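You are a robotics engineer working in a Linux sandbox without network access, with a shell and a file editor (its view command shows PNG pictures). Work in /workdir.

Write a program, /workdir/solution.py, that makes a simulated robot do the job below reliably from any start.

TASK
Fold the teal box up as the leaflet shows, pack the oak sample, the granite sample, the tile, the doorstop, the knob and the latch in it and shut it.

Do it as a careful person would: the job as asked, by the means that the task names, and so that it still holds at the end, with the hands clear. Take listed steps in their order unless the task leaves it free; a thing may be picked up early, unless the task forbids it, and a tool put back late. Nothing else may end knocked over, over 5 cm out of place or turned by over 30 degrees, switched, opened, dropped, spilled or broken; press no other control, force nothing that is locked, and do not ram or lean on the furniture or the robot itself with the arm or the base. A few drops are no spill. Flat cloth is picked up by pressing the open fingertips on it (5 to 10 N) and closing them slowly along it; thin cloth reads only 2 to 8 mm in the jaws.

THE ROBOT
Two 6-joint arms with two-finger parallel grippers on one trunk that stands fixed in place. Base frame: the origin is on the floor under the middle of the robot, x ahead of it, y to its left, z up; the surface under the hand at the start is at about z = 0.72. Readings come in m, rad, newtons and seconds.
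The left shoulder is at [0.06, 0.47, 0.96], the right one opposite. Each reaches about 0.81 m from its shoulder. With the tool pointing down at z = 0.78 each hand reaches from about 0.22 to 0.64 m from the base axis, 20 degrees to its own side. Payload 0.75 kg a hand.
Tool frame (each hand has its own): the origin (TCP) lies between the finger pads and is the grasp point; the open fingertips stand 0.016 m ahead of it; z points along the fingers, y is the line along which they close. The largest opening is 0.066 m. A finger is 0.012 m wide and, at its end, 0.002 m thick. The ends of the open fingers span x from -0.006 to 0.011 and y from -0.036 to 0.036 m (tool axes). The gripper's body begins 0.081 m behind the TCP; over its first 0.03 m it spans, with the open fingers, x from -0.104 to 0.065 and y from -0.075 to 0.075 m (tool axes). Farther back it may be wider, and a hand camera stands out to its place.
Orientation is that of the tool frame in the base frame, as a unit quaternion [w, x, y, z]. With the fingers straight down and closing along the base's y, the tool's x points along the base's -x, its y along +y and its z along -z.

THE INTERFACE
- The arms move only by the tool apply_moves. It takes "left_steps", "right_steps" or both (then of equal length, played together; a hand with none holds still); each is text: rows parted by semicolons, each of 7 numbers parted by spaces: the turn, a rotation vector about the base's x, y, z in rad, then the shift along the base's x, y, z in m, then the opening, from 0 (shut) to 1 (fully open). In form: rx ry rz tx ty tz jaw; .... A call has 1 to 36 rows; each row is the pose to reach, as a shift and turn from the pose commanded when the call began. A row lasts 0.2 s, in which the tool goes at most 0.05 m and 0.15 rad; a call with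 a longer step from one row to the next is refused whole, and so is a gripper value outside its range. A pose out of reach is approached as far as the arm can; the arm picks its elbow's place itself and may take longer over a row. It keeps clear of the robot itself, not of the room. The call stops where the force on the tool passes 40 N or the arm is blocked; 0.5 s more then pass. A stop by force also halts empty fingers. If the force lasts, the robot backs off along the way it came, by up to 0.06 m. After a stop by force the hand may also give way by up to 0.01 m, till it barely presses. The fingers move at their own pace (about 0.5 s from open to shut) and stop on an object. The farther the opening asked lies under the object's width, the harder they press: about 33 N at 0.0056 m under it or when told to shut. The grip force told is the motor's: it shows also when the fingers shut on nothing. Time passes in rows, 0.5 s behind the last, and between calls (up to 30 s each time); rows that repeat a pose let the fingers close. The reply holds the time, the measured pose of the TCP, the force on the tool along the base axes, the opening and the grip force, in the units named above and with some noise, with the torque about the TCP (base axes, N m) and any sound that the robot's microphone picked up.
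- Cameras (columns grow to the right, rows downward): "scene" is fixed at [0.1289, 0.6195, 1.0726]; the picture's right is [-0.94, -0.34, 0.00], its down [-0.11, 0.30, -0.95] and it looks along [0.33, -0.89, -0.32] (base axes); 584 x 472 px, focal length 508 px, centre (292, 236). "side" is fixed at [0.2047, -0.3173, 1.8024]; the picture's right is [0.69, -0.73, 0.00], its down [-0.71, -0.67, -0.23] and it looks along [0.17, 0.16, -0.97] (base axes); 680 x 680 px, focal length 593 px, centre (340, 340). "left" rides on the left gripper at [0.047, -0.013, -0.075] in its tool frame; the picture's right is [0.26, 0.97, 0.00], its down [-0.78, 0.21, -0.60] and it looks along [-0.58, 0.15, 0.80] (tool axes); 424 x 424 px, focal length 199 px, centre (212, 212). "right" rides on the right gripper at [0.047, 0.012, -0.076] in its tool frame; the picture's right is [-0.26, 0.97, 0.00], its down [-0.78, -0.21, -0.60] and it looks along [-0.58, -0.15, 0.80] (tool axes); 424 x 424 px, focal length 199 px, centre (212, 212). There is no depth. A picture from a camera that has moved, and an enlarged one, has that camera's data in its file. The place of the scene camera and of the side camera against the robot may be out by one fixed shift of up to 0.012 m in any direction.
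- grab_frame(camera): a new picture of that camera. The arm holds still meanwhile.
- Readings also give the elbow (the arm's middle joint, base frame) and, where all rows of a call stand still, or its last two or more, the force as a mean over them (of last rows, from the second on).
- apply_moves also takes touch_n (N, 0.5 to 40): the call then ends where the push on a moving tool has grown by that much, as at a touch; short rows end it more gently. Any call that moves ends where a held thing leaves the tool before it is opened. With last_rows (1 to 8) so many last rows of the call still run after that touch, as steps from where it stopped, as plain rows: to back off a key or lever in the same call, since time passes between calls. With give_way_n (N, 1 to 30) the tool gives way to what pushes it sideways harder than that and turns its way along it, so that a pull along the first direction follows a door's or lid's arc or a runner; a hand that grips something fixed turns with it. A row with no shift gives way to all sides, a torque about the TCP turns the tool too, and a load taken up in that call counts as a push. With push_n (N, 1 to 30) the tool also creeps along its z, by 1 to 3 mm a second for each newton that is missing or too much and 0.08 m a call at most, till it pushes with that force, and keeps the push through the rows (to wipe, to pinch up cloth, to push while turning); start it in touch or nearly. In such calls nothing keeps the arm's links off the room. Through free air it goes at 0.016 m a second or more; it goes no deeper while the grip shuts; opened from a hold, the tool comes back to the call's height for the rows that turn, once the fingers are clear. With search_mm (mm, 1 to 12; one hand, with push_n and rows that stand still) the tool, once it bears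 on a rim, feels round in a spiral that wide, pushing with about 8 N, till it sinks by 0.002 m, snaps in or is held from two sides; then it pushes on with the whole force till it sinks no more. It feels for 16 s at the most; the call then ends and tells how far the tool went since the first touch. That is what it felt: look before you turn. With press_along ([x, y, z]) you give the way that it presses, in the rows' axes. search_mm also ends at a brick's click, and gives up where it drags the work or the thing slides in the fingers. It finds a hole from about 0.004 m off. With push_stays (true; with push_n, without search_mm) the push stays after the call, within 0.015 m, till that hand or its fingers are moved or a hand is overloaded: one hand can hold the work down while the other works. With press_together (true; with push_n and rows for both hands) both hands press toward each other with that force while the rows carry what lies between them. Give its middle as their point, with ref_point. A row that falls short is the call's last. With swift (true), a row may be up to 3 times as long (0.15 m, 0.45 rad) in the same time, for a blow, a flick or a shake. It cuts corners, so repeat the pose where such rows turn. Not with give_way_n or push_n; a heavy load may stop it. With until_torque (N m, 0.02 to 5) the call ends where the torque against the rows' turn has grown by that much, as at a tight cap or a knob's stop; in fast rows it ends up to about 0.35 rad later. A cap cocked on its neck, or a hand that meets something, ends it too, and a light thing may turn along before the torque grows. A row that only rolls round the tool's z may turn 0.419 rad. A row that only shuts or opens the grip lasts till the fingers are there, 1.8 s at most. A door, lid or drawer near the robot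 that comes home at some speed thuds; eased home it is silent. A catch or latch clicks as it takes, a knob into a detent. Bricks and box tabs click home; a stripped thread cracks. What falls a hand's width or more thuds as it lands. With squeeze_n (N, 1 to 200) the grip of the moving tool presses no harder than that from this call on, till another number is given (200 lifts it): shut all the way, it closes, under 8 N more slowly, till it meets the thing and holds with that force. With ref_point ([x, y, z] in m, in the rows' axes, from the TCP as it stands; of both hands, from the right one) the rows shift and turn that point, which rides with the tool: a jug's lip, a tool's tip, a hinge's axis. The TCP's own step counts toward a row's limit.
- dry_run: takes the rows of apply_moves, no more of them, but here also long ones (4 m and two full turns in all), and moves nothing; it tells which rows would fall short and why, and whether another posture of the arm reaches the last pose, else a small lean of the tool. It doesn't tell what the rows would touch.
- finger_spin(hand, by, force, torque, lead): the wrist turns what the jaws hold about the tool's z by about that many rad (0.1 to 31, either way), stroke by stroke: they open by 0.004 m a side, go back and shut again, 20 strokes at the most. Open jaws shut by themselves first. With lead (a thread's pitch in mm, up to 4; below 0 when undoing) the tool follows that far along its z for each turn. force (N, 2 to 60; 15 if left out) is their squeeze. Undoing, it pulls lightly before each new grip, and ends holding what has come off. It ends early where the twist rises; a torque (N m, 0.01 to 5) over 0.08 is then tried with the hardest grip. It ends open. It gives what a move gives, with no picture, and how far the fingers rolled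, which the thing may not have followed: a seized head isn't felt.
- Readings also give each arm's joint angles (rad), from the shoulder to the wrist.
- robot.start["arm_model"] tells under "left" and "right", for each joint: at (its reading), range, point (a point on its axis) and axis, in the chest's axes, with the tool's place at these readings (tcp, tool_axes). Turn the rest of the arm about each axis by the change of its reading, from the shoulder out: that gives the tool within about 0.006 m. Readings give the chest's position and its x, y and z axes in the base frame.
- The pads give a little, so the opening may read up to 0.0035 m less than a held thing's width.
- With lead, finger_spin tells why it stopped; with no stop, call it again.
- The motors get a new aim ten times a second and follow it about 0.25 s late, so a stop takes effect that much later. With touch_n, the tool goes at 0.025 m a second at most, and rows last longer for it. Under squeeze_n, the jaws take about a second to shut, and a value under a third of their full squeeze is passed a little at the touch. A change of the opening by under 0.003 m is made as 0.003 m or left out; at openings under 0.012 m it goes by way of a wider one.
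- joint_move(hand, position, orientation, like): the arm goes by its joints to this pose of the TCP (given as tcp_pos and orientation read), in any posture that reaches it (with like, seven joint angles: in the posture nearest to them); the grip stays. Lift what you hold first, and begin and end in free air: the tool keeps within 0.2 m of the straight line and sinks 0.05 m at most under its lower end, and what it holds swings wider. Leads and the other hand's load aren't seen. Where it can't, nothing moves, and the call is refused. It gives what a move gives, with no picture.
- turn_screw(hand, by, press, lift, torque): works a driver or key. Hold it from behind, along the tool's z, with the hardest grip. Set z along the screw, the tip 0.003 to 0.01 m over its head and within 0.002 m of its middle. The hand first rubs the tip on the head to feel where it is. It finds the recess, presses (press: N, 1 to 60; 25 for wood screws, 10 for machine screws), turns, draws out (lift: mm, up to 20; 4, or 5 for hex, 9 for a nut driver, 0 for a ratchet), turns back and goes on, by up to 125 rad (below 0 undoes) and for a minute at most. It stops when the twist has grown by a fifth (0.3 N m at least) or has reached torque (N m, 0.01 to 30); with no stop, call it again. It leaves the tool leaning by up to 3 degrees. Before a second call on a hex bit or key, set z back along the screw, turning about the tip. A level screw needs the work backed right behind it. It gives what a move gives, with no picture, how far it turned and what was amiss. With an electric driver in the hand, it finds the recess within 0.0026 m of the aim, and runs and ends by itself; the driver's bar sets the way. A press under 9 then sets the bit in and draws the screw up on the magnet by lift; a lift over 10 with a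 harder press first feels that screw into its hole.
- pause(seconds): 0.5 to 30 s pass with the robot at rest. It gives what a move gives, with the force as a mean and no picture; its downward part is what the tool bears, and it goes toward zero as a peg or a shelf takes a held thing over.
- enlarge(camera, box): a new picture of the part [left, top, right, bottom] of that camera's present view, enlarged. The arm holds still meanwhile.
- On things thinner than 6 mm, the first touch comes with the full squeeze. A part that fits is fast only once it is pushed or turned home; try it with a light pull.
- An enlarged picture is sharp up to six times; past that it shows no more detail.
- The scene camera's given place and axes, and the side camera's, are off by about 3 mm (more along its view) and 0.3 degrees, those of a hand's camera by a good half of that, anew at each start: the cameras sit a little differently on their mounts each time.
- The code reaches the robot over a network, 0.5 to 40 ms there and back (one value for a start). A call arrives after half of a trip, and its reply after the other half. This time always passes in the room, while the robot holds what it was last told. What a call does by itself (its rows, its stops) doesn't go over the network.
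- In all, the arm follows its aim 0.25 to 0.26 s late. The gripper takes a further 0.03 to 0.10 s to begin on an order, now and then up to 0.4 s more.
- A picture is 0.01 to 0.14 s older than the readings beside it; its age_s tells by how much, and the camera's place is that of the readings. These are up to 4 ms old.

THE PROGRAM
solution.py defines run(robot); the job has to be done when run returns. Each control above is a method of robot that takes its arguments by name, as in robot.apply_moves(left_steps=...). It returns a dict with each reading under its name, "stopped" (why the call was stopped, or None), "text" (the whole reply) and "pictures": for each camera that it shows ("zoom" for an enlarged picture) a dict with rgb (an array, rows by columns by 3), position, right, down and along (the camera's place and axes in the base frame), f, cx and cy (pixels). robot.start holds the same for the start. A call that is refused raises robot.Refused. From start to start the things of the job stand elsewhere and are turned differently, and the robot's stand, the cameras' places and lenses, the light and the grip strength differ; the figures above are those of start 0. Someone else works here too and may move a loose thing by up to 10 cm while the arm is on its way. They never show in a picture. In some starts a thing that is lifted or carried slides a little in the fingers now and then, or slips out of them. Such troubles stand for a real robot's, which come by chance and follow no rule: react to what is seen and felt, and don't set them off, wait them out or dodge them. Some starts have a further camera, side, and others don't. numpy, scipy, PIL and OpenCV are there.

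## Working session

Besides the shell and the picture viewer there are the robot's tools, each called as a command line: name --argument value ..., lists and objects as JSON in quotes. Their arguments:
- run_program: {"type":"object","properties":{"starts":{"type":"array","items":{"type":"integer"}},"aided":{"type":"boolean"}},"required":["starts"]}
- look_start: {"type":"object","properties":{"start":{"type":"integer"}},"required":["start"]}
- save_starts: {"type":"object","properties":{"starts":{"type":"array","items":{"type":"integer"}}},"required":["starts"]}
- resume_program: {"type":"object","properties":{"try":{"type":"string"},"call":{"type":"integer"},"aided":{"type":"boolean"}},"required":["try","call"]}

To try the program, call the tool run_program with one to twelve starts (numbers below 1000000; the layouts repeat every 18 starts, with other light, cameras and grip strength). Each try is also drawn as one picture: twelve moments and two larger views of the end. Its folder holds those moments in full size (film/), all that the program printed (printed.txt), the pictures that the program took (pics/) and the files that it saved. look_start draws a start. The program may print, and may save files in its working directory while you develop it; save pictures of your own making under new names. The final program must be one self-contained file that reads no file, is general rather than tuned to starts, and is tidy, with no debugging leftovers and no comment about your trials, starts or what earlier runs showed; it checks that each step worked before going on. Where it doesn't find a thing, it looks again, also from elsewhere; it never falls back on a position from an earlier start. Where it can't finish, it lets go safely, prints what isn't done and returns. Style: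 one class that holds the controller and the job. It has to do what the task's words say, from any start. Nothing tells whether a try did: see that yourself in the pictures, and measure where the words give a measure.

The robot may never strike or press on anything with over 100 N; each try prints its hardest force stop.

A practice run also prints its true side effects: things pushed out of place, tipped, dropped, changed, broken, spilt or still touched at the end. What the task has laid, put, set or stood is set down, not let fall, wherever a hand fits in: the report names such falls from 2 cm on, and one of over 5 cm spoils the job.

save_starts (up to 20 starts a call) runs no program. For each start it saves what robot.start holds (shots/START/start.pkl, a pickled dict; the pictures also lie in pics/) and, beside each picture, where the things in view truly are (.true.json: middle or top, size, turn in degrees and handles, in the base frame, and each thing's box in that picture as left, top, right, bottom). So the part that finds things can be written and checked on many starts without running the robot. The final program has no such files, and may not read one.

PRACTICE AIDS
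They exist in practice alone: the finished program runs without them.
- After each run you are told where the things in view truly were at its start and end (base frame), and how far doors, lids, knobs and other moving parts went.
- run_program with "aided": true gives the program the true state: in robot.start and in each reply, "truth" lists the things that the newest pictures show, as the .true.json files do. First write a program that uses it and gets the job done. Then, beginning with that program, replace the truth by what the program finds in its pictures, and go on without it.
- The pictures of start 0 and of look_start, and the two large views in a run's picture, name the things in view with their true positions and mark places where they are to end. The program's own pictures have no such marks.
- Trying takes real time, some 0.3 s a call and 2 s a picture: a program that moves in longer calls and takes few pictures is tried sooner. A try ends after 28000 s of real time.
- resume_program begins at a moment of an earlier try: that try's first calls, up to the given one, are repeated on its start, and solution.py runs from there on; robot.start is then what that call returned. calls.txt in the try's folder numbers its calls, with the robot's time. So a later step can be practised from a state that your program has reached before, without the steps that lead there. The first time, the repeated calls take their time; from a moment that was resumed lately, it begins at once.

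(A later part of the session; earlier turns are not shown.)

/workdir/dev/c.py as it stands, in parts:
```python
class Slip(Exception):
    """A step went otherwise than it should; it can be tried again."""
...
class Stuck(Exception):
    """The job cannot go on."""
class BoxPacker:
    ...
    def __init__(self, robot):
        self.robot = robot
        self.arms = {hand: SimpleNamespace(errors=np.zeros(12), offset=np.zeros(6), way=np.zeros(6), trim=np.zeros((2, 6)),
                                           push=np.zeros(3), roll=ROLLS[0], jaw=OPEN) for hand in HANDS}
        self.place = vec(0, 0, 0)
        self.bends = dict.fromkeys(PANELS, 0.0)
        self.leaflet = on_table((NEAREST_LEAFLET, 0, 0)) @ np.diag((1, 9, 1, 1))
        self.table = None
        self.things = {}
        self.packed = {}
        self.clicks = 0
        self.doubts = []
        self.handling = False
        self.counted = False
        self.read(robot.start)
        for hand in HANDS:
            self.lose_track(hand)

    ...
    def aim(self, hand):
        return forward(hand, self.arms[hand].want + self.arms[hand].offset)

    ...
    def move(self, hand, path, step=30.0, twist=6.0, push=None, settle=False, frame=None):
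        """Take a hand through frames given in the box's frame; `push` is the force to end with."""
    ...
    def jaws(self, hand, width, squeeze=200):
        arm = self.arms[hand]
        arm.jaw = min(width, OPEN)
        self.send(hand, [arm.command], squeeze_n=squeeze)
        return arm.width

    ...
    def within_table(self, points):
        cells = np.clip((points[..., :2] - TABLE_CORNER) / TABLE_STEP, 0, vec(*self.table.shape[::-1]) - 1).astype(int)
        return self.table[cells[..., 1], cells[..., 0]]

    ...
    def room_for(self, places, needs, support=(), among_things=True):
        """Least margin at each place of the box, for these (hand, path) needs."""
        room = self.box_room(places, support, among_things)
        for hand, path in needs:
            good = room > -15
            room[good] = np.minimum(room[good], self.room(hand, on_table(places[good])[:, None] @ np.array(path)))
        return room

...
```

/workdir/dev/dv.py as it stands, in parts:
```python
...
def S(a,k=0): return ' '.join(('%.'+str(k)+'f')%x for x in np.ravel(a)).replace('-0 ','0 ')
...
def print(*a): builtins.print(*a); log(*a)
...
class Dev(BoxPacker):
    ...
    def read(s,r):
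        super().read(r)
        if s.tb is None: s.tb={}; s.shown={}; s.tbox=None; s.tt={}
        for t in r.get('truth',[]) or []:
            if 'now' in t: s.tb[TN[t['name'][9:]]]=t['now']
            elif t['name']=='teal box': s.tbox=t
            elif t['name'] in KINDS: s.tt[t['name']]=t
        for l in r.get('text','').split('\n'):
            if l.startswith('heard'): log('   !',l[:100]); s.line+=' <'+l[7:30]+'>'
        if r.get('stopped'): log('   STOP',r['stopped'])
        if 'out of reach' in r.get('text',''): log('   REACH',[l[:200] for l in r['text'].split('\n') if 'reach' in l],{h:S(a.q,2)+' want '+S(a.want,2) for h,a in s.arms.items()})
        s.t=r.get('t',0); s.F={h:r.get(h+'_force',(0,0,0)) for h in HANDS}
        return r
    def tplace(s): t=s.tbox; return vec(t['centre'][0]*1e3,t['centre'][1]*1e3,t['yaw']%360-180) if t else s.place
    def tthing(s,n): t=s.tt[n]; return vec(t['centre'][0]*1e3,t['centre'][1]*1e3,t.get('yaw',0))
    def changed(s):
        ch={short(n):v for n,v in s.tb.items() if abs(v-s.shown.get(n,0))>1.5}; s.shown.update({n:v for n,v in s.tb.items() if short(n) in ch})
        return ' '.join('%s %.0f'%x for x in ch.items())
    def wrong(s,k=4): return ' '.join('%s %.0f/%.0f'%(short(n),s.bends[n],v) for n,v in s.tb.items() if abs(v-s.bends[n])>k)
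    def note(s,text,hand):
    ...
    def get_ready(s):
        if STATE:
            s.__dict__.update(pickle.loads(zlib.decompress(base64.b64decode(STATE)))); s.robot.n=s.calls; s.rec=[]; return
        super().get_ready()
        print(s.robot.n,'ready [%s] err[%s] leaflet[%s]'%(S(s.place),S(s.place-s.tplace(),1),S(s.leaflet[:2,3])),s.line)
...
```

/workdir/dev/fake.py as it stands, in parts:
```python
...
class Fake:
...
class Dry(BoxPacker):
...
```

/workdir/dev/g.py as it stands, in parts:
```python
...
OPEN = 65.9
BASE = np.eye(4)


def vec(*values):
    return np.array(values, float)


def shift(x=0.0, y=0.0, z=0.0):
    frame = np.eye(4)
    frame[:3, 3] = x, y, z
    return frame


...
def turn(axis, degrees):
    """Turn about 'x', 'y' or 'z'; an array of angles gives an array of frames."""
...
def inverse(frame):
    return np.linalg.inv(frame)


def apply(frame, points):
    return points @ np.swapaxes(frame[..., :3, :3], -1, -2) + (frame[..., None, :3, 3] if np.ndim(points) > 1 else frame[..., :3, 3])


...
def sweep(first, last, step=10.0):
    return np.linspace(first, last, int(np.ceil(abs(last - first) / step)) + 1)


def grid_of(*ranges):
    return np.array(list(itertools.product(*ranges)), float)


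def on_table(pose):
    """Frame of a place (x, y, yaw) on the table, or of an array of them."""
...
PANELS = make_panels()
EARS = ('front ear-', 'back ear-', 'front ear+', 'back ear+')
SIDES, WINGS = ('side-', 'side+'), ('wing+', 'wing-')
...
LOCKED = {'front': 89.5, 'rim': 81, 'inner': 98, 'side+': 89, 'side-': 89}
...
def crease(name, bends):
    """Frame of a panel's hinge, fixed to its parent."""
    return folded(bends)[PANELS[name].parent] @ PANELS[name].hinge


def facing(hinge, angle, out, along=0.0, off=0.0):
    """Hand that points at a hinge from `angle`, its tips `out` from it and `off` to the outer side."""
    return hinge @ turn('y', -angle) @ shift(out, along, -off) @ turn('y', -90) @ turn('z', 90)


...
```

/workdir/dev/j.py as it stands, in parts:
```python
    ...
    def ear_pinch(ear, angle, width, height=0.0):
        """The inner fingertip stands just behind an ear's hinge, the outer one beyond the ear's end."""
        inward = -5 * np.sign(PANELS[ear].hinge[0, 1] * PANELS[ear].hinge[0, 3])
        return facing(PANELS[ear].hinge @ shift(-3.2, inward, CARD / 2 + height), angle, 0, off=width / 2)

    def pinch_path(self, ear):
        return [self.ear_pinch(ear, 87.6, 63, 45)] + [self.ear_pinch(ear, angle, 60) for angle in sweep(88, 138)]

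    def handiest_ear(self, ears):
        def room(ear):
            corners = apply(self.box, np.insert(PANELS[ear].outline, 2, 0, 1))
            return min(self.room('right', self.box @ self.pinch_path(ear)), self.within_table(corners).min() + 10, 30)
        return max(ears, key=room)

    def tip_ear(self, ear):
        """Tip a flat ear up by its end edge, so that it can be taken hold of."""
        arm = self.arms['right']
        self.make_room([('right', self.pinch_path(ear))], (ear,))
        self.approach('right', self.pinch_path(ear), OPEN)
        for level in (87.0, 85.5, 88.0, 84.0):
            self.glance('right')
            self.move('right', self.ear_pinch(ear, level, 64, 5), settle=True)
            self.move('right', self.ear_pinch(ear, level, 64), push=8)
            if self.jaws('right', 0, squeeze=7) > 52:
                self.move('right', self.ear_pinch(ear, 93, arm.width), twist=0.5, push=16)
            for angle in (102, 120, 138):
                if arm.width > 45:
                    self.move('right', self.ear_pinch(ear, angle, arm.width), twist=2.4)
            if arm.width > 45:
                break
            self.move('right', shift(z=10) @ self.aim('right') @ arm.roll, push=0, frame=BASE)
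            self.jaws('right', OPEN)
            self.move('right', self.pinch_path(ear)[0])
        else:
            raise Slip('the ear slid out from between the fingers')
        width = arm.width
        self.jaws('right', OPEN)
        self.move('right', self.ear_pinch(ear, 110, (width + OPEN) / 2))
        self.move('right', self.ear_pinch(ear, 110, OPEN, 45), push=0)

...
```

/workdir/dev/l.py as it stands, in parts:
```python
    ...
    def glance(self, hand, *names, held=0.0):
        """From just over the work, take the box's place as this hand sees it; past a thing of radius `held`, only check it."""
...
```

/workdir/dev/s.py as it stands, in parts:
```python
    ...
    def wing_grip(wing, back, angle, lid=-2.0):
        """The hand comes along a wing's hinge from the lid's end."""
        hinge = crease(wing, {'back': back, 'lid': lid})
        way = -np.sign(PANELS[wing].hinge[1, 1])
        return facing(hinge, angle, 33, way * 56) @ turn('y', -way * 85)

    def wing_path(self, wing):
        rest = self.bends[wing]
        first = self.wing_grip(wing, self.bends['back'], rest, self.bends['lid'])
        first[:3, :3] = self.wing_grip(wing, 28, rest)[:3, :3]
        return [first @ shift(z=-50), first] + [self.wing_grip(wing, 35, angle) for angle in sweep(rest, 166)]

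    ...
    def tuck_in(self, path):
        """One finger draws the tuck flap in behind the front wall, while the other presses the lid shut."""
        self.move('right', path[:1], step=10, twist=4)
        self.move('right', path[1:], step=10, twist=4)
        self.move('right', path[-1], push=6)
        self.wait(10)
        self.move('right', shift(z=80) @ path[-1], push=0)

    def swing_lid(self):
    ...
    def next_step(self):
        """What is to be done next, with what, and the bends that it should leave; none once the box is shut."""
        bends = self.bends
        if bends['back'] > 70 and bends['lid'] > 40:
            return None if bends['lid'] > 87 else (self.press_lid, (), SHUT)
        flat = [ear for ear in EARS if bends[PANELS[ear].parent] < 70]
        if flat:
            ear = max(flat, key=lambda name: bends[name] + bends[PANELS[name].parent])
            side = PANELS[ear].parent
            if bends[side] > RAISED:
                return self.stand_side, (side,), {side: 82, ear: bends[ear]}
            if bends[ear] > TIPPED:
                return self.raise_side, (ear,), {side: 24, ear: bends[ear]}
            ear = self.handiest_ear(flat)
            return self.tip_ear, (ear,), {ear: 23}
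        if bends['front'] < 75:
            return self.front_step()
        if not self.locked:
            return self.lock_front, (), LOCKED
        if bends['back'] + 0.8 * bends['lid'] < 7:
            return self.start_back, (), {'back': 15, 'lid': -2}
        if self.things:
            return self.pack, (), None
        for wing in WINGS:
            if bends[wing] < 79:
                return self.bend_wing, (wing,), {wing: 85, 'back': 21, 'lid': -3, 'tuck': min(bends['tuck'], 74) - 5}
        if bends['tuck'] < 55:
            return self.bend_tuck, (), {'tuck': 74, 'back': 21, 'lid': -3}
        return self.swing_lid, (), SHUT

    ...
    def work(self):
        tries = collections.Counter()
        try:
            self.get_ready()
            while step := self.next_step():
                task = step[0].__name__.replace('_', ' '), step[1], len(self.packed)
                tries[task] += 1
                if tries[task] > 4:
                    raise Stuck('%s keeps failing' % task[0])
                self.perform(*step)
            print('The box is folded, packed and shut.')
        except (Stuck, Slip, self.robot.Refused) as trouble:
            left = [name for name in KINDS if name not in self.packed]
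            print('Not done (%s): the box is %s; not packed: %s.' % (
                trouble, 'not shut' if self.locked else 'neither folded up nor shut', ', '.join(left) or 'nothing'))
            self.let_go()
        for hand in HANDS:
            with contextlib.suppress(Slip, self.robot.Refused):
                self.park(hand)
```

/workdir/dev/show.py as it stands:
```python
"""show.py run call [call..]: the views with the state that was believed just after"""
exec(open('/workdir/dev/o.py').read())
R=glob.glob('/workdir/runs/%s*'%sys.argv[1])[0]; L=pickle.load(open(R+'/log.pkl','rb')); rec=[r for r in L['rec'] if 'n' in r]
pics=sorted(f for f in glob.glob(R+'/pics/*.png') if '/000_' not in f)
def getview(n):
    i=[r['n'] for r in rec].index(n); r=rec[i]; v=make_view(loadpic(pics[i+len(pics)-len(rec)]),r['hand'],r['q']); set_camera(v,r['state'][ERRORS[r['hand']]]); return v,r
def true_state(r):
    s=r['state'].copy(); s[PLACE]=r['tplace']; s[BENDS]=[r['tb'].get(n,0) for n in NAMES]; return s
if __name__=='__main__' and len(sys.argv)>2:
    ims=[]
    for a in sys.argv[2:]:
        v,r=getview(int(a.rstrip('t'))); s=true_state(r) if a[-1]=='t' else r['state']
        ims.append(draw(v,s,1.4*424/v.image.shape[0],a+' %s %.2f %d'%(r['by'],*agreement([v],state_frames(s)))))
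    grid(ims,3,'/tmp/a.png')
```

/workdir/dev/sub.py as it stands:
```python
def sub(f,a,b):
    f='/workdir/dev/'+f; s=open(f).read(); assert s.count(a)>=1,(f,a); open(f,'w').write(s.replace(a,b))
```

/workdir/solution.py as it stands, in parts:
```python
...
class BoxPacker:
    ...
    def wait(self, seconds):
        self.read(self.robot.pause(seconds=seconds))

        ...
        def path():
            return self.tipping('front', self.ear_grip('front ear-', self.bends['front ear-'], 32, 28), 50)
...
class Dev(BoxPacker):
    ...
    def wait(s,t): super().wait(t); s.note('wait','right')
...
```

View /workdir/runs/060_start5/film.png

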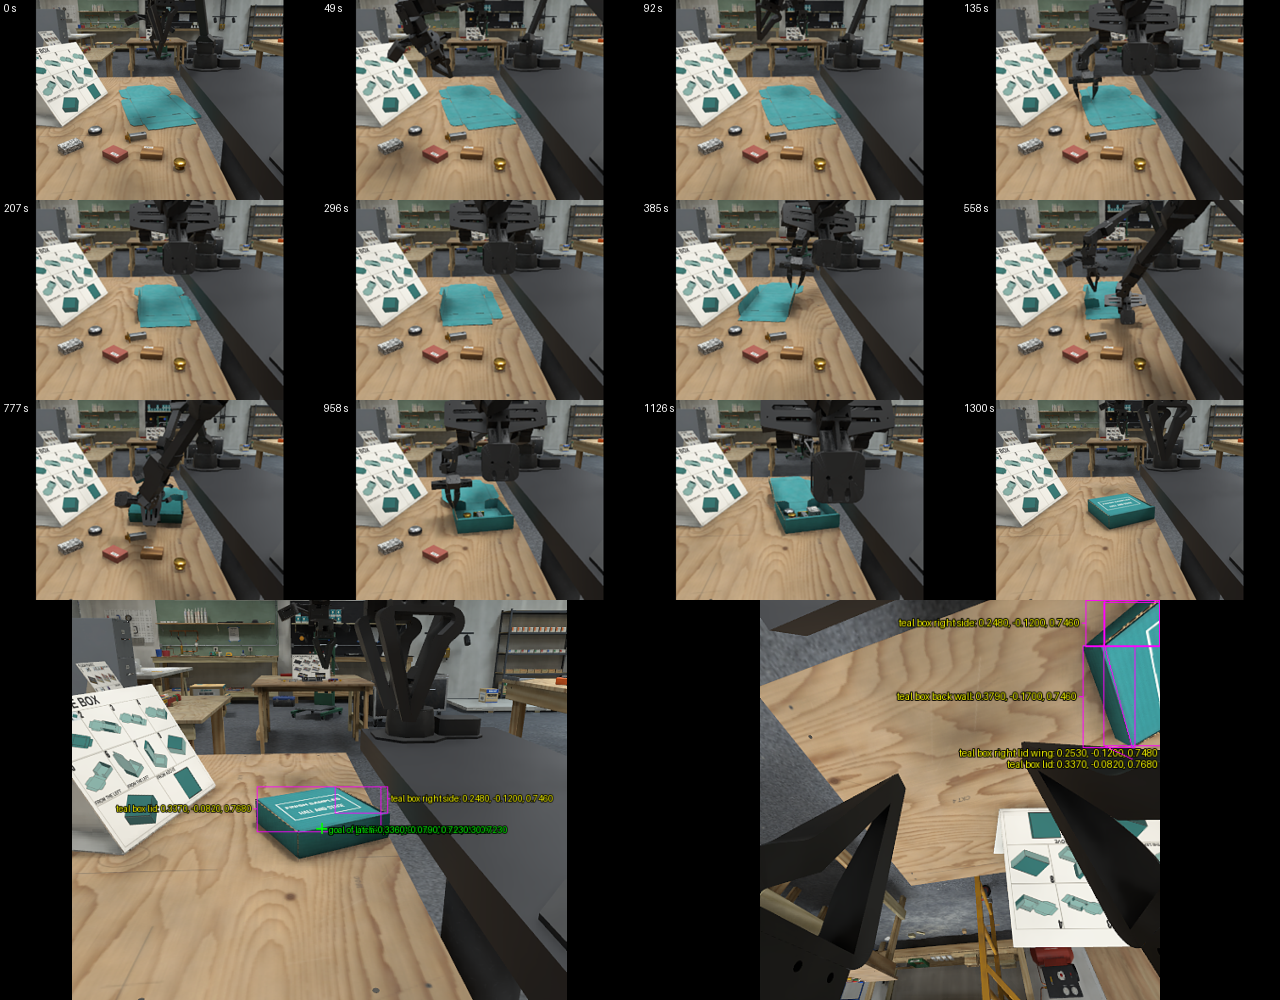

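```bash
cd /workdir/dev; ./fl 060 "578 bend" "611 bend" 170 | grep -E "move|wait|jaws" | sed -n '3,5p;10,12p'; ./fl 060 "627 swing" "xxx" 170 | tail -14; ./fl 060 "95 tip" "138 tip" 170 | tail -22; ls ../runs/060_start5/film
```

```text
587 r move w4.6 e[0 -2 -2] F[2 0 1] box[-16 0 3 3] back 29 lid -2 w+ 146 tuck -21
588 r wait w5.4 e[-2 -3 -5] F[1 0 -2] box[-20 -3 2 0] back 31
589 r move w1.9 e[-2 -1 -2] F[-4 1 1] box[-19 -6 3 0] back 23 lid -4 w+ 94 tuck -9
603 r move w4.3 e[-2 1 -0] F[-5 0 1] box[10 7 -4 6] back 27 lid -1 w- 147 tuck -20
604 r wait w4.1 e[1 1 -1] F[-2 1 1] box[18 5 -6 6] 
605 r move w1.9 e[5 -1 0] F[-1 1 -0] box[18 -6 -3 0] back 25 lid -5 w- 93 tuck -10
639 r move w21.9 e[2 0 1] F[0 2 -3] box[-4 4 1 0] 
644 survey at[337 -75 26] by[-3 5 2] err[1.5 3.1 0.6] agree[0.99 0.99] fe+ 82/90 fe- 81/90 be+ 94/90
647 glance by[0.0 -0.0 0.0] err[1.5 3.1 0.6] fe+ 82/90 fe- 81/90 be+ 94/90
649 r move w0.0 e[0 -1 -0] F[-4 -3 2] box[-2 -1 -1 0] lid 65
650 r move w45.1 e[-1 -1 -1] F[-5 -3 0] box[-2 -1 -1 0] 
651 r move w45.4 e[-1 0 -1] F[-6 -6 1] box[-2 -1 -1 0] lid 66
652 r move w45.4 e[1 -1 1] F[-3 -4 2] box[-3 -2 0 0] lid 89 tuck 91
653 r move w45.1 e[0 -1 -5] F[1 0 3] box[-3 -2 0 0] lid 91
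654 r wait w45.1 e[-1 0 -6] F[-1 -1 2] box[-3 -2 0 0] tuck 89
655 r move w45.1 e[-2 0 1] F[2 0 -1] box[-3 -2 0 0] 
659 survey at[336 -79 26] by[0 -4 0] err[1.5 -1.1 -0.1] agree[0.99 0.89] fe+ 81/90 fe- 81/90 be- 93/90 be+ 94/91 w+ 81/88 tuck 55/89
627 swing_lid  w1.9 >[340 -80 24] (644 err[2 3 1] fe+ 82/90 fe- 81/90 a[0.99 0.99]) (659 err[1 -1 -0] fe+ 81/90 fe- 81/90 tuck 55/89 a[0.99 0.89]) | back 90 lid 92 tuck 8
The box is folded, packed and shut.
END calls 661 t 1300 cpu 91 {'oak ': '-51 50 12', 'gran': '-50 -46 12', 'tile': '49 47 12', 'door': '51 -60 14', 'knob': '49 -12 14', 'latc': '1 -6 13'}
107 r move w21.9 e[0 0 0] F[2 2 -3] box[-1 -3 0 0] 
111 survey at[390 -162 0] by[0 -2 0] err[1.3 1.4 0.5] agree[0.99 0.99] be+ 3/0
114 glance by[0.1 0.6 -0.2] err[1.5 2.0 0.3] be+ 3/0 w+ -3/0
118 r move w65.9 e[-1 -3 -1] F[1 1 1] box[-1 -2 0 0] 
119 r move w64.5 e[1 0 2] F[-5 -10 20] box[0 0 0 0] 
120 r jaws 0 w0.0 e[-2 8 1] F[2 4 11] box[0 -17 1 0] 
121 r move w0.0 e[-4 0 0] F[4 6 -4] box[0 -19 2 0] 
122 r jaws 65 w65.9 e[-4 0 0] F[-1 0 -1] box[0 -19 2 0] 
123 r move w65.9 e[-3 0 0] F[2 5 -3] box[0 -19 2 0] 
124 glance by[0.8 -0.1 0.7] err[0.3 18.9 -1.0] be+ 3/0
127 r move w65.9 e[1 1 2] F[1 3 -3] box[-1 -19 1 0] 
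128 r move w65.1 e[2 2 1] F[-2 -3 13] box[-1 -19 1 0] 
129 r jaws 0 w30.0 e[2 0 1] F[-2 -1 18] box[-1 -17 1 0] 
130 r move w16.5 e[1 -3 -0] F[1 2 -4] box[-1 -21 1 0] 
131 r jaws 65 w65.9 e[1 -3 -0] F[1 4 -3] box[-1 -21 1 0] 
132 r move w65.9 e[0 -2 0] F[3 6 -3] box[-1 -21 1 0] 
133 glance by[0.0 0.0 0.0] err[0.3 20.9 -1.0] be+ 3/0
tip ear did not work: the box is not where it was
134 r move w65.9 e[0 -2 2] F[1 1 -3] box[-1 -21 1 0] 
138 survey at[392 -181 3] by[1 -20 2] err[1.4 0.8 0.6] agree[0.99 0.99] be+ 3/0
95 tip_ear fe- w1.9 >[390 -160 0] w0.0 w30.0 | 
== 138 tip_ear be-
00_0s.png
01_49s.png
02_92s.png
03_135s.png
04_207s.png
05_296s.png
06_385s.png
07_558s.png
08_777s.png
09_958s.png
10_1126s.png
11_1300s.png
```

```bash
cd /workdir/dev && python3 show.py 060 658 659 658t 659t 377 378
```

```text
(no output)
```

View /tmp/a.png

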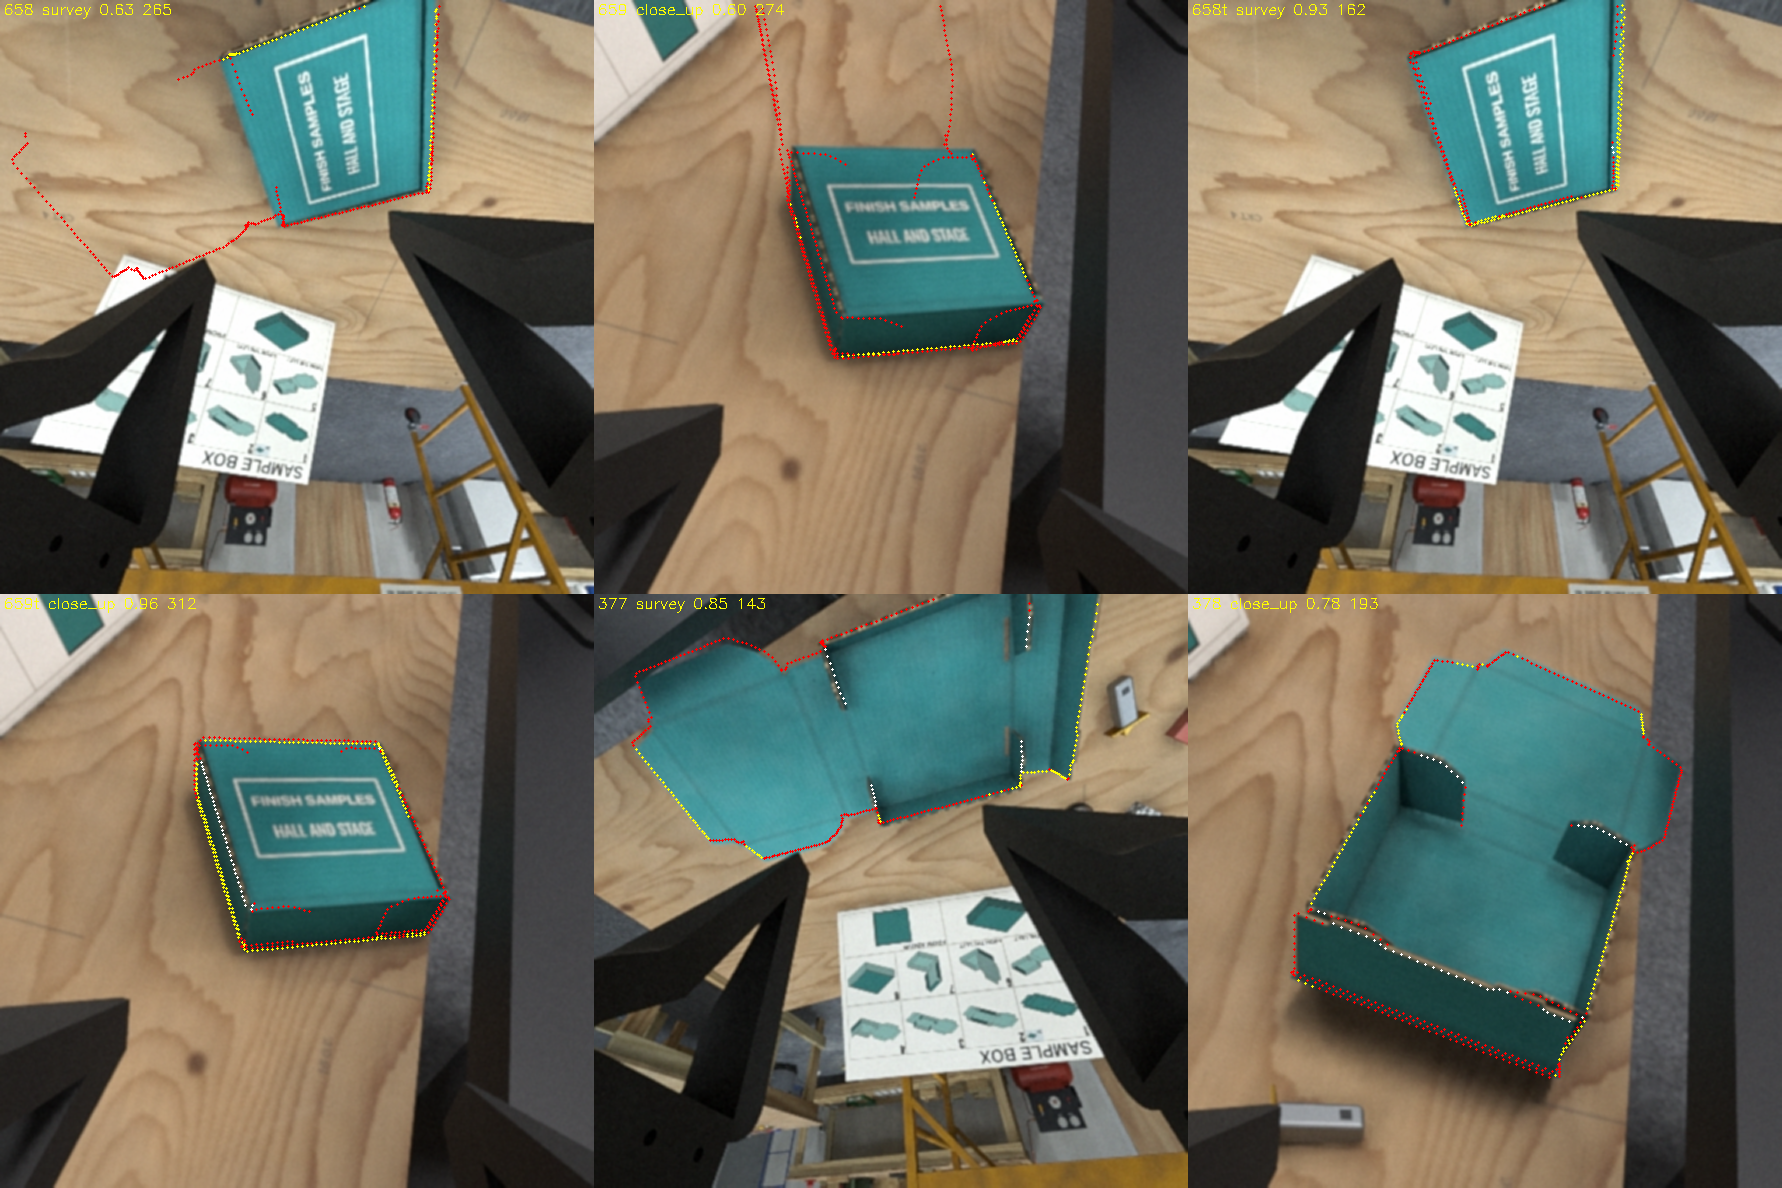

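```bash
cd /workdir/dev && python3 - <<'E'
from sub import sub
sub('s.py','''facing(hinge, angle, 33, way * 56) @ turn('y', -way * 85)''','''facing(hinge, angle, 33, way * 57) @ turn('y', -way * 72)''')
sub('s.py','''sweep(rest, 166)''','''sweep(rest, 168)''')
sub('s.py','''            return None if bends['lid'] > 87 else''','''            return None if bends['lid'] > 87 and bends['tuck'] > 40 else''')
sub('s.py','''            if bends[wing] < 79:''','''            if bends[wing] < 79 and bends['tuck'] < 40:''')
sub('j.py','''        for level in (87.0, 85.5, 88.0, 84.0):
            self.glance('right')
            self.move('right', self.ear_pinch(ear, level, 64, 5), settle=True)
            self.move('right', self.ear_pinch(ear, level, 64), push=8)
            if self.jaws('right', 0, squeeze=7) > 52:
                self.move('right', self.ear_pinch(ear, 93, arm.width), twist=0.5, push=16)
            for angle in (102, 120, 138):
                if arm.width > 45:
                    self.move('right', self.ear_pinch(ear, angle, arm.width), twist=2.4)
            if arm.width > 45:
                break
            self.move('right', shift(z=10) @ self.aim('right') @ arm.roll, push=0, frame=BASE)
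            self.jaws('right', OPEN)
            self.move('right', self.pinch_path(ear)[0])
        else:
            raise Slip('the ear slid out from between the fingers')
''','''        self.glance('right')
        level = (87.4, 88.8, 86.0, 87.4)[self.attempt % 4]  # the arm's true tilt is not known that well
        self.move('right', self.ear_pinch(ear, level, 64, 5), settle=True)
        self.move('right', self.ear_pinch(ear, level, 64), push=8)
        if self.jaws('right', 0, squeeze=7) > 52:
            self.move('right', self.ear_pinch(ear, 93, arm.width), twist=0.5, push=16)
        for angle in (102, 120, 138):
            if arm.width > 45:
                self.move('right', self.ear_pinch(ear, angle, arm.width), twist=2.4)
        if arm.width <= 45:
            self.move('right', shift(z=10) @ self.aim('right') @ arm.roll, push=0, frame=BASE)
            raise Slip('the ear slid out from between the fingers')
''')
sub('j.py','''self.within_table(corners).min() + 10, 30)
''','''self.within_table(corners).min() + 10, 30) \\
                - 4 * self.tries['tip ear', (ear,), 0]
''')
sub('s.py','''        tries = collections.Counter()
        try:''','''        try:''')
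sub('s.py','''                tries[task] += 1
                if tries[task] > 4:
                    raise Stuck('%s keeps failing' % task[0])
''','''                self.attempt = self.tries[task]
                self.tries[task] += 1
                if self.attempt >= MOST_TRIES:
                    raise Stuck('%s keeps failing' % task[0])
''')
sub('c.py','''        self.clicks = 0
''','''        self.tries = collections.Counter()
        self.attempt = 0
        self.clicks = 0
''')
sub('g.py','''BASE = np.eye(4)
''','''BASE = np.eye(4)
MOST_TRIES = 6
''')
E
./mk dev bend_tuck 060 578; grep -h -B1 -A0 "jaws 0" ../runs/05[3-9]*/full.txt ../runs/060*/full.txt | grep -A1 "move w6[3-6].*F" | grep -A1 -E "F\[.* (1[0-9]|2[0-9]|[5-9])\] box" | grep -E " r (move|jaws)" | cut -c1-80 | paste - - | grep -v "w4[0-3]\.\|w30.2" | head -30
```

```text
    50 r move w65.1 e[0 1 2] F[-3 -6 14] box[-10 -9 -1 0] 	    51 r jaws 0 w58.5 e[0 1 2] F[-2 -3 14] box[-10 -8 -1 0] 
    100 r move w65.1 e[2 1 3] F[2 0 16] box[-13 -8 -1 0] 	    101 r jaws 0 w57.7 e[2 3 2] F[-5 -2 14] box[-13 -5 -1 0] 
    47 r move w65.8 e[0 0 1] F[-6 0 16] box[8 -3 0 0] 	    48 r jaws 0 w48.8 e[1 -5 0] F[-4 -4 16] box[8 -4 1 0] 
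    119 r move w65.8 e[0 -1 1] F[-8 -2 13] box[9 1 0 0] 	    120 r jaws 0 w51.7 e[1 -5 1] F[-8 -2 12] box[10 -2 0 0] 
    48 r move w65.6 e[2 1 -0] F[-4 -4 10] box[3 -4 0 0] 	    49 r jaws 0 w59.9 e[1 2 -0] F[0 1 11] box[3 -3 0 0] 
    102 r move w65.3 e[-2 1 0] F[-8 0 14] box[1 -5 -1 0] 	    103 r jaws 0 w56.4 e[-1 -3 -0] F[-6 -2 15] box[2 -7 -1 0] 
    49 r move w65.3 e[0 0 2] F[-3 -6 14] box[2 1 0 0] 	    50 r jaws 0 w58.5 e[0 2 2] F[0 0 14] box[1 1 0 0] 
    102 r move w65.8 e[0 0 1] F[-9 0 20] box[1 -1 0 0] 	    103 r jaws 0 w60.1 e[1 0 1] F[-8 0 18] box[2 -3 0 0] 
    48 r move w66.0 e[-2 -1 1] F[-8 -3 21] box[9 -2 0 0] 	    49 r jaws 0 w55.9 e[-1 -6 0] F[-8 -6 26] box[8 -3 1 0] 
    117 r move w65.8 e[1 1 2] F[-6 -1 14] box[8 1 0 0] 	    118 r jaws 0 w53.2 e[2 -6 1] F[-2 -2 16] box[10 -2 -1 0] 
    49 r move w65.9 e[0 0 -0] F[-5 0 11] box[-1 -1 0 0] 	    50 r jaws 0 w56.2 e[1 -2 0] F[-3 -1 12] box[-1 -2 0 0] 
    119 r move w64.5 e[1 0 2] F[-5 -10 20] box[0 0 0 0] 	    120 r jaws 0 w0.0 e[-2 8 1] F[2 4 11] box[0 -17 1 0] 
    128 r move w65.1 e[2 2 1] F[-2 -3 13] box[-1 -19 1 0] 	    129 r jaws 0 w30.0 e[2 0 1] F[-2 -1 18] box[-1 -17 1 0] 
    145 r move w65.9 e[0 0 0] F[-3 -4 19] box[-3 -2 0 0] 	    146 r jaws 0 w57.5 e[1 -5 0] F[-4 -8 23] box[-3 -3 0 0] 
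```

resume_program --try "060_start5" --call 578 --aided true

```text
start 5: the program ran to its end; ended at 1370 s after 135 calls; force stops 0; side effects: none; picture: runs/061_start5/film.png
truly, at the start (base frame, m): teal box middle [0.34, -0.156, 0.721], turned -167.0 degrees; oak sample middle [0.373, 0.221, 0.729], turned -10.0 degrees; teal box inside top [0.34, -0.158, 0.723], turned -167.0 degrees; granite sample middle [0.613, 0.169, 0.729], turned 45.0 degrees; tile middle [0.476, 0.22, 0.729], turned 139.0 degrees; doorstop middle [0.562, 0.071, 0.731], turned -97.0 degrees; knob middle [0.304, 0.282, 0.731], turned -83.0 degrees; latch middle [0.423, 0.123, 0.73], turned 14.0 degrees; teal box front wall middle [0.311, -0.033, 0.721], turned to -0.0 degrees (shut 90.0, open 0.0); teal box wall top middle [0.305, -0.006, 0.721], turned to -0.0 degrees (shut 90.0, open 0.0); teal box inner wall middle [0.298, 0.02, 0.721], turned to 0.0 degrees (shut 90.0, open 0.0); teal box left front ear middle [0.429, -0.005, 0.721], turned to -0.0 degrees (shut 90.0, open 0.0); teal box left side middle [0.458, -0.129, 0.721], turned to 0.0 degrees (shut 90.0, open 0.0); teal box right front ear middle [0.193, -0.06, 0.721], turned to -0.0 degrees (shut 90.0, open 0.0); teal box right side middle [0.222, -0.184, 0.721], turned to 0.0 degrees (shut 90.0, open 0.0); teal box back wall middle [0.368, -0.279, 0.721], turned to -0.0 degrees (shut 90.0, open 0.0)
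truly, at the end (base frame, m): teal box middle [0.409, -0.135, 0.721], turned -170.0 degrees; oak sample middle [0.336, -0.091, 0.732], turned 105.0 degrees; teal box inside top [0.409, -0.136, 0.723], turned -170.0 degrees; granite sample middle [0.368, -0.188, 0.732], turned -77.0 degrees; tile middle [0.432, -0.069, 0.732], turned 104.0 degrees; doorstop middle [0.469, -0.184, 0.734], turned -105.0 degrees; knob middle [0.453, -0.128, 0.734], turned 52.0 degrees; latch middle [0.404, -0.134, 0.733], turned -76.0 degrees; teal box right back ear middle [0.358, -0.242, 0.746], turned to 93.2 degrees (shut 90.0, open 0.0); teal box back wall middle [0.427, -0.235, 0.746], turned to 89.2 degrees (shut 90.0, open 0.0); teal box right lid wing middle [0.318, -0.152, 0.757], turned to 90.3 degrees (shut 90.0, open 0.0); teal box right side middle [0.314, -0.152, 0.746], turned to 90.2 degrees (shut 90.0, open 0.0); teal box lid middle [0.41, -0.14, 0.776], turned to 87.3 degrees (shut 90.0, open 0.0); teal box left back ear middle [0.494, -0.218, 0.747], turned to 91.0 degrees (shut 90.0, open 0.0)
truly, parts that move: teal box front wall turns from 90 (shut) to 0 (open) degrees: -0 at the start, -1.2 to 90.5 on the way, 89.5 at the end; teal box wall top turns from 90 (shut) to 0 (open) degrees: -0 at the start, -0.3 to 102.5 on the way, 80.5 at the end; teal box inner wall turns from 90 (shut) to 0 (open) degrees: 0 at the start, 0 to 111.4 on the way, 98.5 at the end; teal box left front ear turns from 90 (shut) to 0 (open) degrees: -0 at the start, -6.9 to 158.2 on the way, 89.6 at the end; teal box left side turns from 90 (shut) to 0 (open) degrees: 0 at the start, -0.1 to 139.3 on the way, 88.7 at the end; teal box right front ear turns from 90 (shut) to 0 (open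) degrees: -0 at the start, -5.3 to 156.8 on the way, 89.6 at the end; teal box right side turns from 90 (shut) to 0 (open) degrees: 0 at the start, -0.1 to 138.1 on the way, 90.2 at the end; teal box back wall turns from 90 (shut) to 0 (open) degrees: -0 at the start, -0.7 to 89.2 on the way, 89.2 at the end
578 bend_wing w+ w1.9 >[550 -20 -16] (595 err[0 3 -0] fe+ 82/90 fe- 81/90 a[0.94 0.94]) w1.9 >[510 -20 -16] (612 err[1 2 0] fe+ 82/90 fe- 81/90 a[0.98 0.98]) w3.2 (629 err[1 3 1] fe+ 82/90 fe- 81/90 a[0.98 0.98]) | back 21 w+ 91 tuck -8
629 bend_wing w- w1.9 >[510 -20 -8] (645 err[1 2 1] fe+ 82/90 fe- 81/90 a[0.99 0.99]) w2.7 (662 err[2 3 0] fe+ 82/90 fe- 81/90 a[1.00 1.00]) | w- 91
662 bend_tuck  w1.9 (678 err[1 4 1] fe+ 82/90 fe- 81/90 a[0.98 0.98]) | tuck 74
678 swing_lid  w1.9 >[410 -140 8] (696 err[3 4 -0] fe+ 82/90 fe- 81/90 a[0.98 0.98]) (711 err[1 1 1] fe+ 82/90 fe- 81/90 tuck 74/92 a[0.99 0.99]) | back 89 lid 87 tuck 92
The box is folded, packed and shut.
END calls 713 t 1370 cpu 27 {'oak ': '-64 56 12', 'gran': '-50 -45 12', 'tile': '34 61 12', 'door': '51 -59 14', 'knob': '45 -1 14', 'latc': '-5 2 13'}
```

```bash
cd /workdir/dev && python3 - <<'E'
from sub import sub
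sub('dv.py','''        return ' '.join('%s %.0f'%x for x in ch.items())
''','''        out=' '.join('%s %.0f'%x for x in ch.items())
        for n in s.packed:
            if n in s.tt and s.tt[n].get('t')==s.tbox.get('t'):
                p=apply(inverse(on_table(s.tplace())),vec(*s.tthing(n)[:2],0))[:2]
                if np.linalg.norm(p-s.shown.get(n,0))>3: s.shown[n]=p; out+=' %s(%s)'%(n[:4],S(p))
        return out
''')
sub('dv.py','''        for t in r.get('truth',[]) or []:
''','''        for t in r.get('truth',[]) or []:
            t['t']=r.get('t')
''')
E
./fl 061 "578 bend" "662 bend" 150 | grep -v glance | awk 'NR<=60' | grep -E "move|wait" | cut -c1-120 | head -40
cat > /tmp/r.py <<'E'
import sys; sys.argv=['x']
exec(open('/workdir/dev/fake.py').read())
d=Dry(Fake(5)); d.st=5; d.get_ready(); d.things={}
d.bends.update({e:89 for e in EARS},**LOCKED,back=18,lid=-2)
P=grid_of(range(270, 561, 10), range(-400, 61, 20), range(-56, 57, 8))
for tilt in (85,80,76,72):
  for top in (160,168):
    def wg(wing,back,angle,lid=-2.):
        hinge=crease(wing,{'back':back,'lid':lid}); way=-np.sign(PANELS[wing].hinge[1,1]); return facing(hinge,angle,33,way*57)@turn('y',-way*tilt)
    out=[]
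    for w in WINGS:
        f=wg(w,18,0); f[:3,:3]=wg(w,28,0)[:3,:3]
        out.append(('right',[f@shift(z=-50),f]+[wg(w,35,a) for a in sweep(0,top)]))
    r=[d.room_for(P,[o]) for o in out]; b=np.minimum(*r)
    print(tilt,top,[(int((x>10).sum()),int(x.max())) for x in r+[b]],P[b.argmax()])
E
python3 /tmp/r.py
```

```text
584 r move w25.9 e[-1 0 -1] F[-2 -3 2] box[-1 -3 0 0] 
586 r move w1.9 e[0 1 -0] F[-3 -5 2] box[0 -3 0 0] 
587 r move w1.9 e[-8 4 -4] F[-9 -5 1] box[201 -29 -23 0] s- 92 back 18
588 r move w1.9 e[-9 1 -4] F[-5 -8 3] box[-10 -1 2 0] 
590 r move w21.9 e[2 0 2] F[0 2 -3] box[-10 -1 2 0] 
602 r move w25.9 e[-1 -1 -6] F[0 1 1] box[0 -2 0 0] 
604 r move w1.9 e[-1 -2 -6] F[0 0 4] box[-1 -2 0 0] 
605 r move w1.9 e[2 -3 -2] F[6 10 -5] box[-28 -15 -2 1] 
606 r move w1.9 e[1 -4 -5] F[1 0 -0] box[0 -4 0 0] 
608 r move w21.9 e[2 2 4] F[1 2 -2] box[0 -4 0 0] 
618 r move w34.6 e[1 0 0] F[-4 0 1] box[-2 -2 0 0] 
621 r move w4.1 e[2 -3 -3] F[1 2 0] box[-4 -2 1 1] back 31 lid -2 w+ 151 tuck -19
622 r wait w4.3 e[-1 -4 -5] F[1 -1 -0] box[-5 -3 0 0] 
623 r move w1.9 e[-2 -1 -1] F[2 0 2] box[-5 -3 0 0] back 21 w+ 95 tuck -8
625 r move w25.9 e[-1 0 2] F[5 1 -3] box[-5 -3 0 0] 
635 r move w25.9 e[1 -1 -1] F[2 6 -3] box[0 -4 -1 0] 
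637 r move w1.9 e[1 -1 0] F[1 4 -1] box[1 -4 -1 0] 
638 r move w1.9 e[-1 0 -1] F[4 12 -0] box[2 -6 4 0] 
639 r move w1.9 e[-1 0 0] F[1 2 6] box[-1 -7 -3 0] 
641 r move w21.9 e[1 1 4] F[3 4 -3] box[-1 -7 -3 0] 
651 r move w34.0 e[0 0 -0] F[1 -1 -5] box[-1 -1 0 0] 
654 r move w3.8 e[-3 1 -1] F[-6 -1 2] box[5 2 -2 3] back 29 w- 151 tuck -19
655 r wait w3.8 e[-1 1 -0] F[-1 0 0] box[7 3 -2 3] lid -1
656 r move w1.9 e[-2 -1 -2] F[1 1 1] box[6 -5 -1 0] back 23 lid -4 w- 94 tuck -8
658 r move w25.9 e[-2 -1 -1] F[3 1 -3] box[6 -5 -1 0] 
85 160 [(1080, 38), (1108, 38), (268, 38)] [ 430. -100.    0.]
85 168 [(1080, 38), (1108, 38), (268, 38)] [ 430. -100.    0.]
80 160 [(960, 35), (1012, 35), (111, 28)] [490. -60.  -8.]
80 168 [(960, 35), (1011, 35), (111, 28)] [490. -60.  -8.]
76 160 [(866, 32), (945, 32), (37, 22)] [490. -60.  -8.]
76 168 [(866, 32), (930, 32), (37, 22)] [490. -60.  -8.]
72 160 [(749, 30), (889, 30), (2, 11)] [550. -20. -16.]
72 168 [(750, 30), (859, 30), (2, 11)] [550. -20. -16.]
```

```bash
cd /workdir/dev && python3 - <<'E'
from sub import sub
sub('s.py','''        """The hand comes along a wing's hinge from the lid's end."""''','''        """The hand comes along a wing's hinge from the lid's end; toward the end it turns, to keep off the lid."""''')
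sub('s.py','''turn('y', -way * 72)''','''turn('y', -way * (87 - angle / 11))''')
E
./mk dev "" 060 578
```

```text
(no output)
```

resume_program --try "060_start5" --call 578 --aided true

```text
start 5: the program ran to its end; ended at 1306 s after 84 calls; force stops 0; side effects: none; picture: runs/062_start5/film.png
truly, at the start (base frame, m): teal box middle [0.34, -0.156, 0.721], turned -167.0 degrees; oak sample middle [0.373, 0.221, 0.729], turned -10.0 degrees; teal box inside top [0.34, -0.158, 0.723], turned -167.0 degrees; granite sample middle [0.613, 0.169, 0.729], turned 45.0 degrees; tile middle [0.476, 0.22, 0.729], turned 139.0 degrees; doorstop middle [0.562, 0.071, 0.731], turned -97.0 degrees; knob middle [0.304, 0.282, 0.731], turned -83.0 degrees; latch middle [0.423, 0.123, 0.73], turned 14.0 degrees; teal box front wall middle [0.311, -0.033, 0.721], turned to -0.0 degrees (shut 90.0, open 0.0); teal box wall top middle [0.305, -0.006, 0.721], turned to -0.0 degrees (shut 90.0, open 0.0); teal box inner wall middle [0.298, 0.02, 0.721], turned to 0.0 degrees (shut 90.0, open 0.0); teal box left front ear middle [0.429, -0.005, 0.721], turned to -0.0 degrees (shut 90.0, open 0.0); teal box left side middle [0.458, -0.129, 0.721], turned to 0.0 degrees (shut 90.0, open 0.0); teal box right front ear middle [0.193, -0.06, 0.721], turned to -0.0 degrees (shut 90.0, open 0.0); teal box right side middle [0.222, -0.184, 0.721], turned to 0.0 degrees (shut 90.0, open 0.0); teal box back wall middle [0.368, -0.279, 0.721], turned to -0.0 degrees (shut 90.0, open 0.0)
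truly, at the end (base frame, m): teal box middle [0.335, -0.081, 0.721], turned -154.0 degrees; oak sample middle [0.266, -0.059, 0.732], turned 116.0 degrees; teal box inside top [0.336, -0.082, 0.723], turned -154.0 degrees; granite sample middle [0.311, -0.144, 0.732], turned -63.0 degrees; tile middle [0.356, -0.017, 0.732], turned 116.0 degrees; doorstop middle [0.406, -0.112, 0.734], turned -90.0 degrees; knob middle [0.383, -0.07, 0.734], turned 64.0 degrees; latch middle [0.337, -0.086, 0.733], turned -64.0 degrees; teal box right back ear middle [0.316, -0.199, 0.746], turned to 89.5 degrees (shut 90.0, open 0.0); teal box back wall middle [0.38, -0.173, 0.746], turned to 87.4 degrees (shut 90.0, open 0.0); teal box right lid wing middle [0.254, -0.124, 0.752], turned to 89.6 degrees (shut 90.0, open 0.0); teal box right side middle [0.248, -0.123, 0.746], turned to 90.6 degrees (shut 90.0, open 0.0); teal box lid middle [0.338, -0.087, 0.771], turned to 92.2 degrees (shut 90.0, open 0.0); teal box left back ear middle [0.44, -0.139, 0.746], turned to 89.4 degrees (shut 90.0, open 0.0)
truly, parts that move: teal box front wall turns from 90 (shut) to 0 (open) degrees: -0 at the start, -0 to 89.5 on the way, 89.5 at the end; teal box wall top turns from 90 (shut) to 0 (open) degrees: -0 at the start, -0 to 80.5 on the way, 80.5 at the end; teal box inner wall turns from 90 (shut) to 0 (open) degrees: 0 at the start, 0 to 98.6 on the way, 98.6 at the end; teal box left front ear turns from 90 (shut) to 0 (open) degrees: -0 at the start, -0 to -0 on the way, -0 at the end; teal box left side turns from 90 (shut) to 0 (open) degrees: 0 at the start, 0 to 89.4 on the way, 89.4 at the end; teal box right front ear turns from 90 (shut) to 0 (open) degrees: -0 at the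 start, -0 to 89.9 on the way, 89.6 at the end; teal box right side turns from 90 (shut) to 0 (open) degrees: 0 at the start, 0 to 90.7 on the way, 90.6 at the end; teal box back wall turns from 90 (shut) to 0 (open) degrees: -0 at the start, -0 to 87.4 on the way, 87.4 at the end
578 bend_wing w+ w3.8 (595 err[2 3 0] fe+ 82/90 fe- 81/90 a[0.99 0.99]) | back 21 w+ 90 tuck -7
595 bend_wing w- w3.0 (613 err[2 5 -0] fe+ 82/90 fe- 81/90 a[0.98 0.98]) | w- 90
613 bend_tuck  w1.9 (628 err[2 4 0] fe+ 81/90 fe- 81/90 a[1.00 0.99]) | tuck 74
628 swing_lid  w1.9 >[340 -80 24] (645 err[1 3 0] fe+ 82/90 fe- 81/90 a[0.98 0.98]) (660 err[0 1 0] fe+ 82/90 fe- 80/90 w- 128/90 w+ 80/89 tuck 56/87 a[1.00 0.85]) | back 87 lid 92 tuck 87
The box is folded, packed and shut.
END calls 662 t 1306 cpu 18 {'oak ': '-52 50 12', 'gran': '-49 -46 12', 'tile': '47 48 12', 'door': '50 -59 14', 'knob': '48 -11 14', 'latc': '0 -5 13'}
```

```bash
cd /workdir/dev && grep -E "\(-?[0-9]+ -?[0-9]+\)|w[+-] 1[0-9][0-9]" ../runs/062*/full.txt | cut -c1-190; ./fl 062 "swing" xxx | tail -11 | head -8; grep -E "^(58[5-7]|60[4-5]|63[7-9]) " ../runs/061*/calls.txt
```

```text
    584 r move w34.0 e[0 0 -0] F[-5 1 3] box[-1 -2 0 0]  oak (-53 52) knob(48 -11) latc(-1 -4) tile(47 50) door(50 -61) gran(-50 -46)
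    587 r move w4.3 e[1 -4 -1] F[2 0 2] box[-6 -1 1 3] back 29 lid -2 w+ 150 tuck -18
    605 r move w3.8 e[0 -1 0] F[-6 -1 2] box[6 4 -2 4] back 28 w- 150 tuck -18
    606 r wait w4.1 e[1 -1 -0] F[-2 0 -0] box[7 5 -2 4]  tile(49 48)
   660 survey at[335 -80 26] by[0 -2 0] err[0.4 1.2 0.3] agree[1.00 0.85] fe+ 82/90 fe- 80/90 be- 93/90 be+ 94/90 w- 128/90 w+ 80/89 tuck 56/87
628 swing_lid  w1.9 >[340 -80 24] (645 err[1 3 0] fe+ 82/90 fe- 81/90 a[0.98 0.98]) (660 err[0 1 0] fe+ 82/90 fe- 80/90 w- 128/90 w+ 80/89 tuck 56/87 a[1.00 0.85]) | back 87 lid 92 tuck 87
650 r move w0.0 e[-1 -3 -1] F[-5 -3 2] box[-2 -2 0 0] lid 64
651 r move w45.1 e[0 -3 -2] F[-4 -2 2] box[-2 -2 0 0] 
652 r move w45.1 e[-1 -3 -1] F[-6 -6 0] box[-2 -2 0 0] 
653 r move w45.1 e[0 -2 -0] F[-4 -4 3] box[-2 -3 0 0] lid 90 tuck 90
654 r move w45.1 e[1 -1 -4] F[-1 -1 3] box[-2 -3 0 0] lid 92
655 r wait w45.1 e[-1 -2 -7] F[-1 -1 2] box[-2 -3 0 0] tuck 88
656 r move w45.1 e[-2 -2 3] F[1 1 -3] box[-2 -3 0 0] 
660 survey at[335 -80 26] by[0 -2 0] err[0.4 1.2 0.3] agree[1.00 0.85] fe+ 82/90 fe- 80/90 be- 93/90 be+ 94/90 w- 128/90 w+ 80/89 tuck 56/87
585 1070.2 s apply_moves
586 1070.9 s apply_moves
587 1074.2 s apply_moves
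604 1094.3 s apply_moves
605 1095.6 s apply_moves
637 1174.6 s apply_moves
638 1175.9 s apply_moves
639 1176.6 s apply_moves
```

```bash
cd /workdir/dev && python3 - <<'E'
from sub import sub
sub('s.py','''        self.move('right', path[-1], push=6)
        self.wait(10)
''','''        self.move('right', path[-1], push=6)
        self.move('right', shift(y=5) @ path[-1], step=2)
        self.wait(15)
''')
E
./mk dev "" 060 578; sed -i "s|(87 - angle / 11)|72|" ../solution.py
```

```text
(no output)
```

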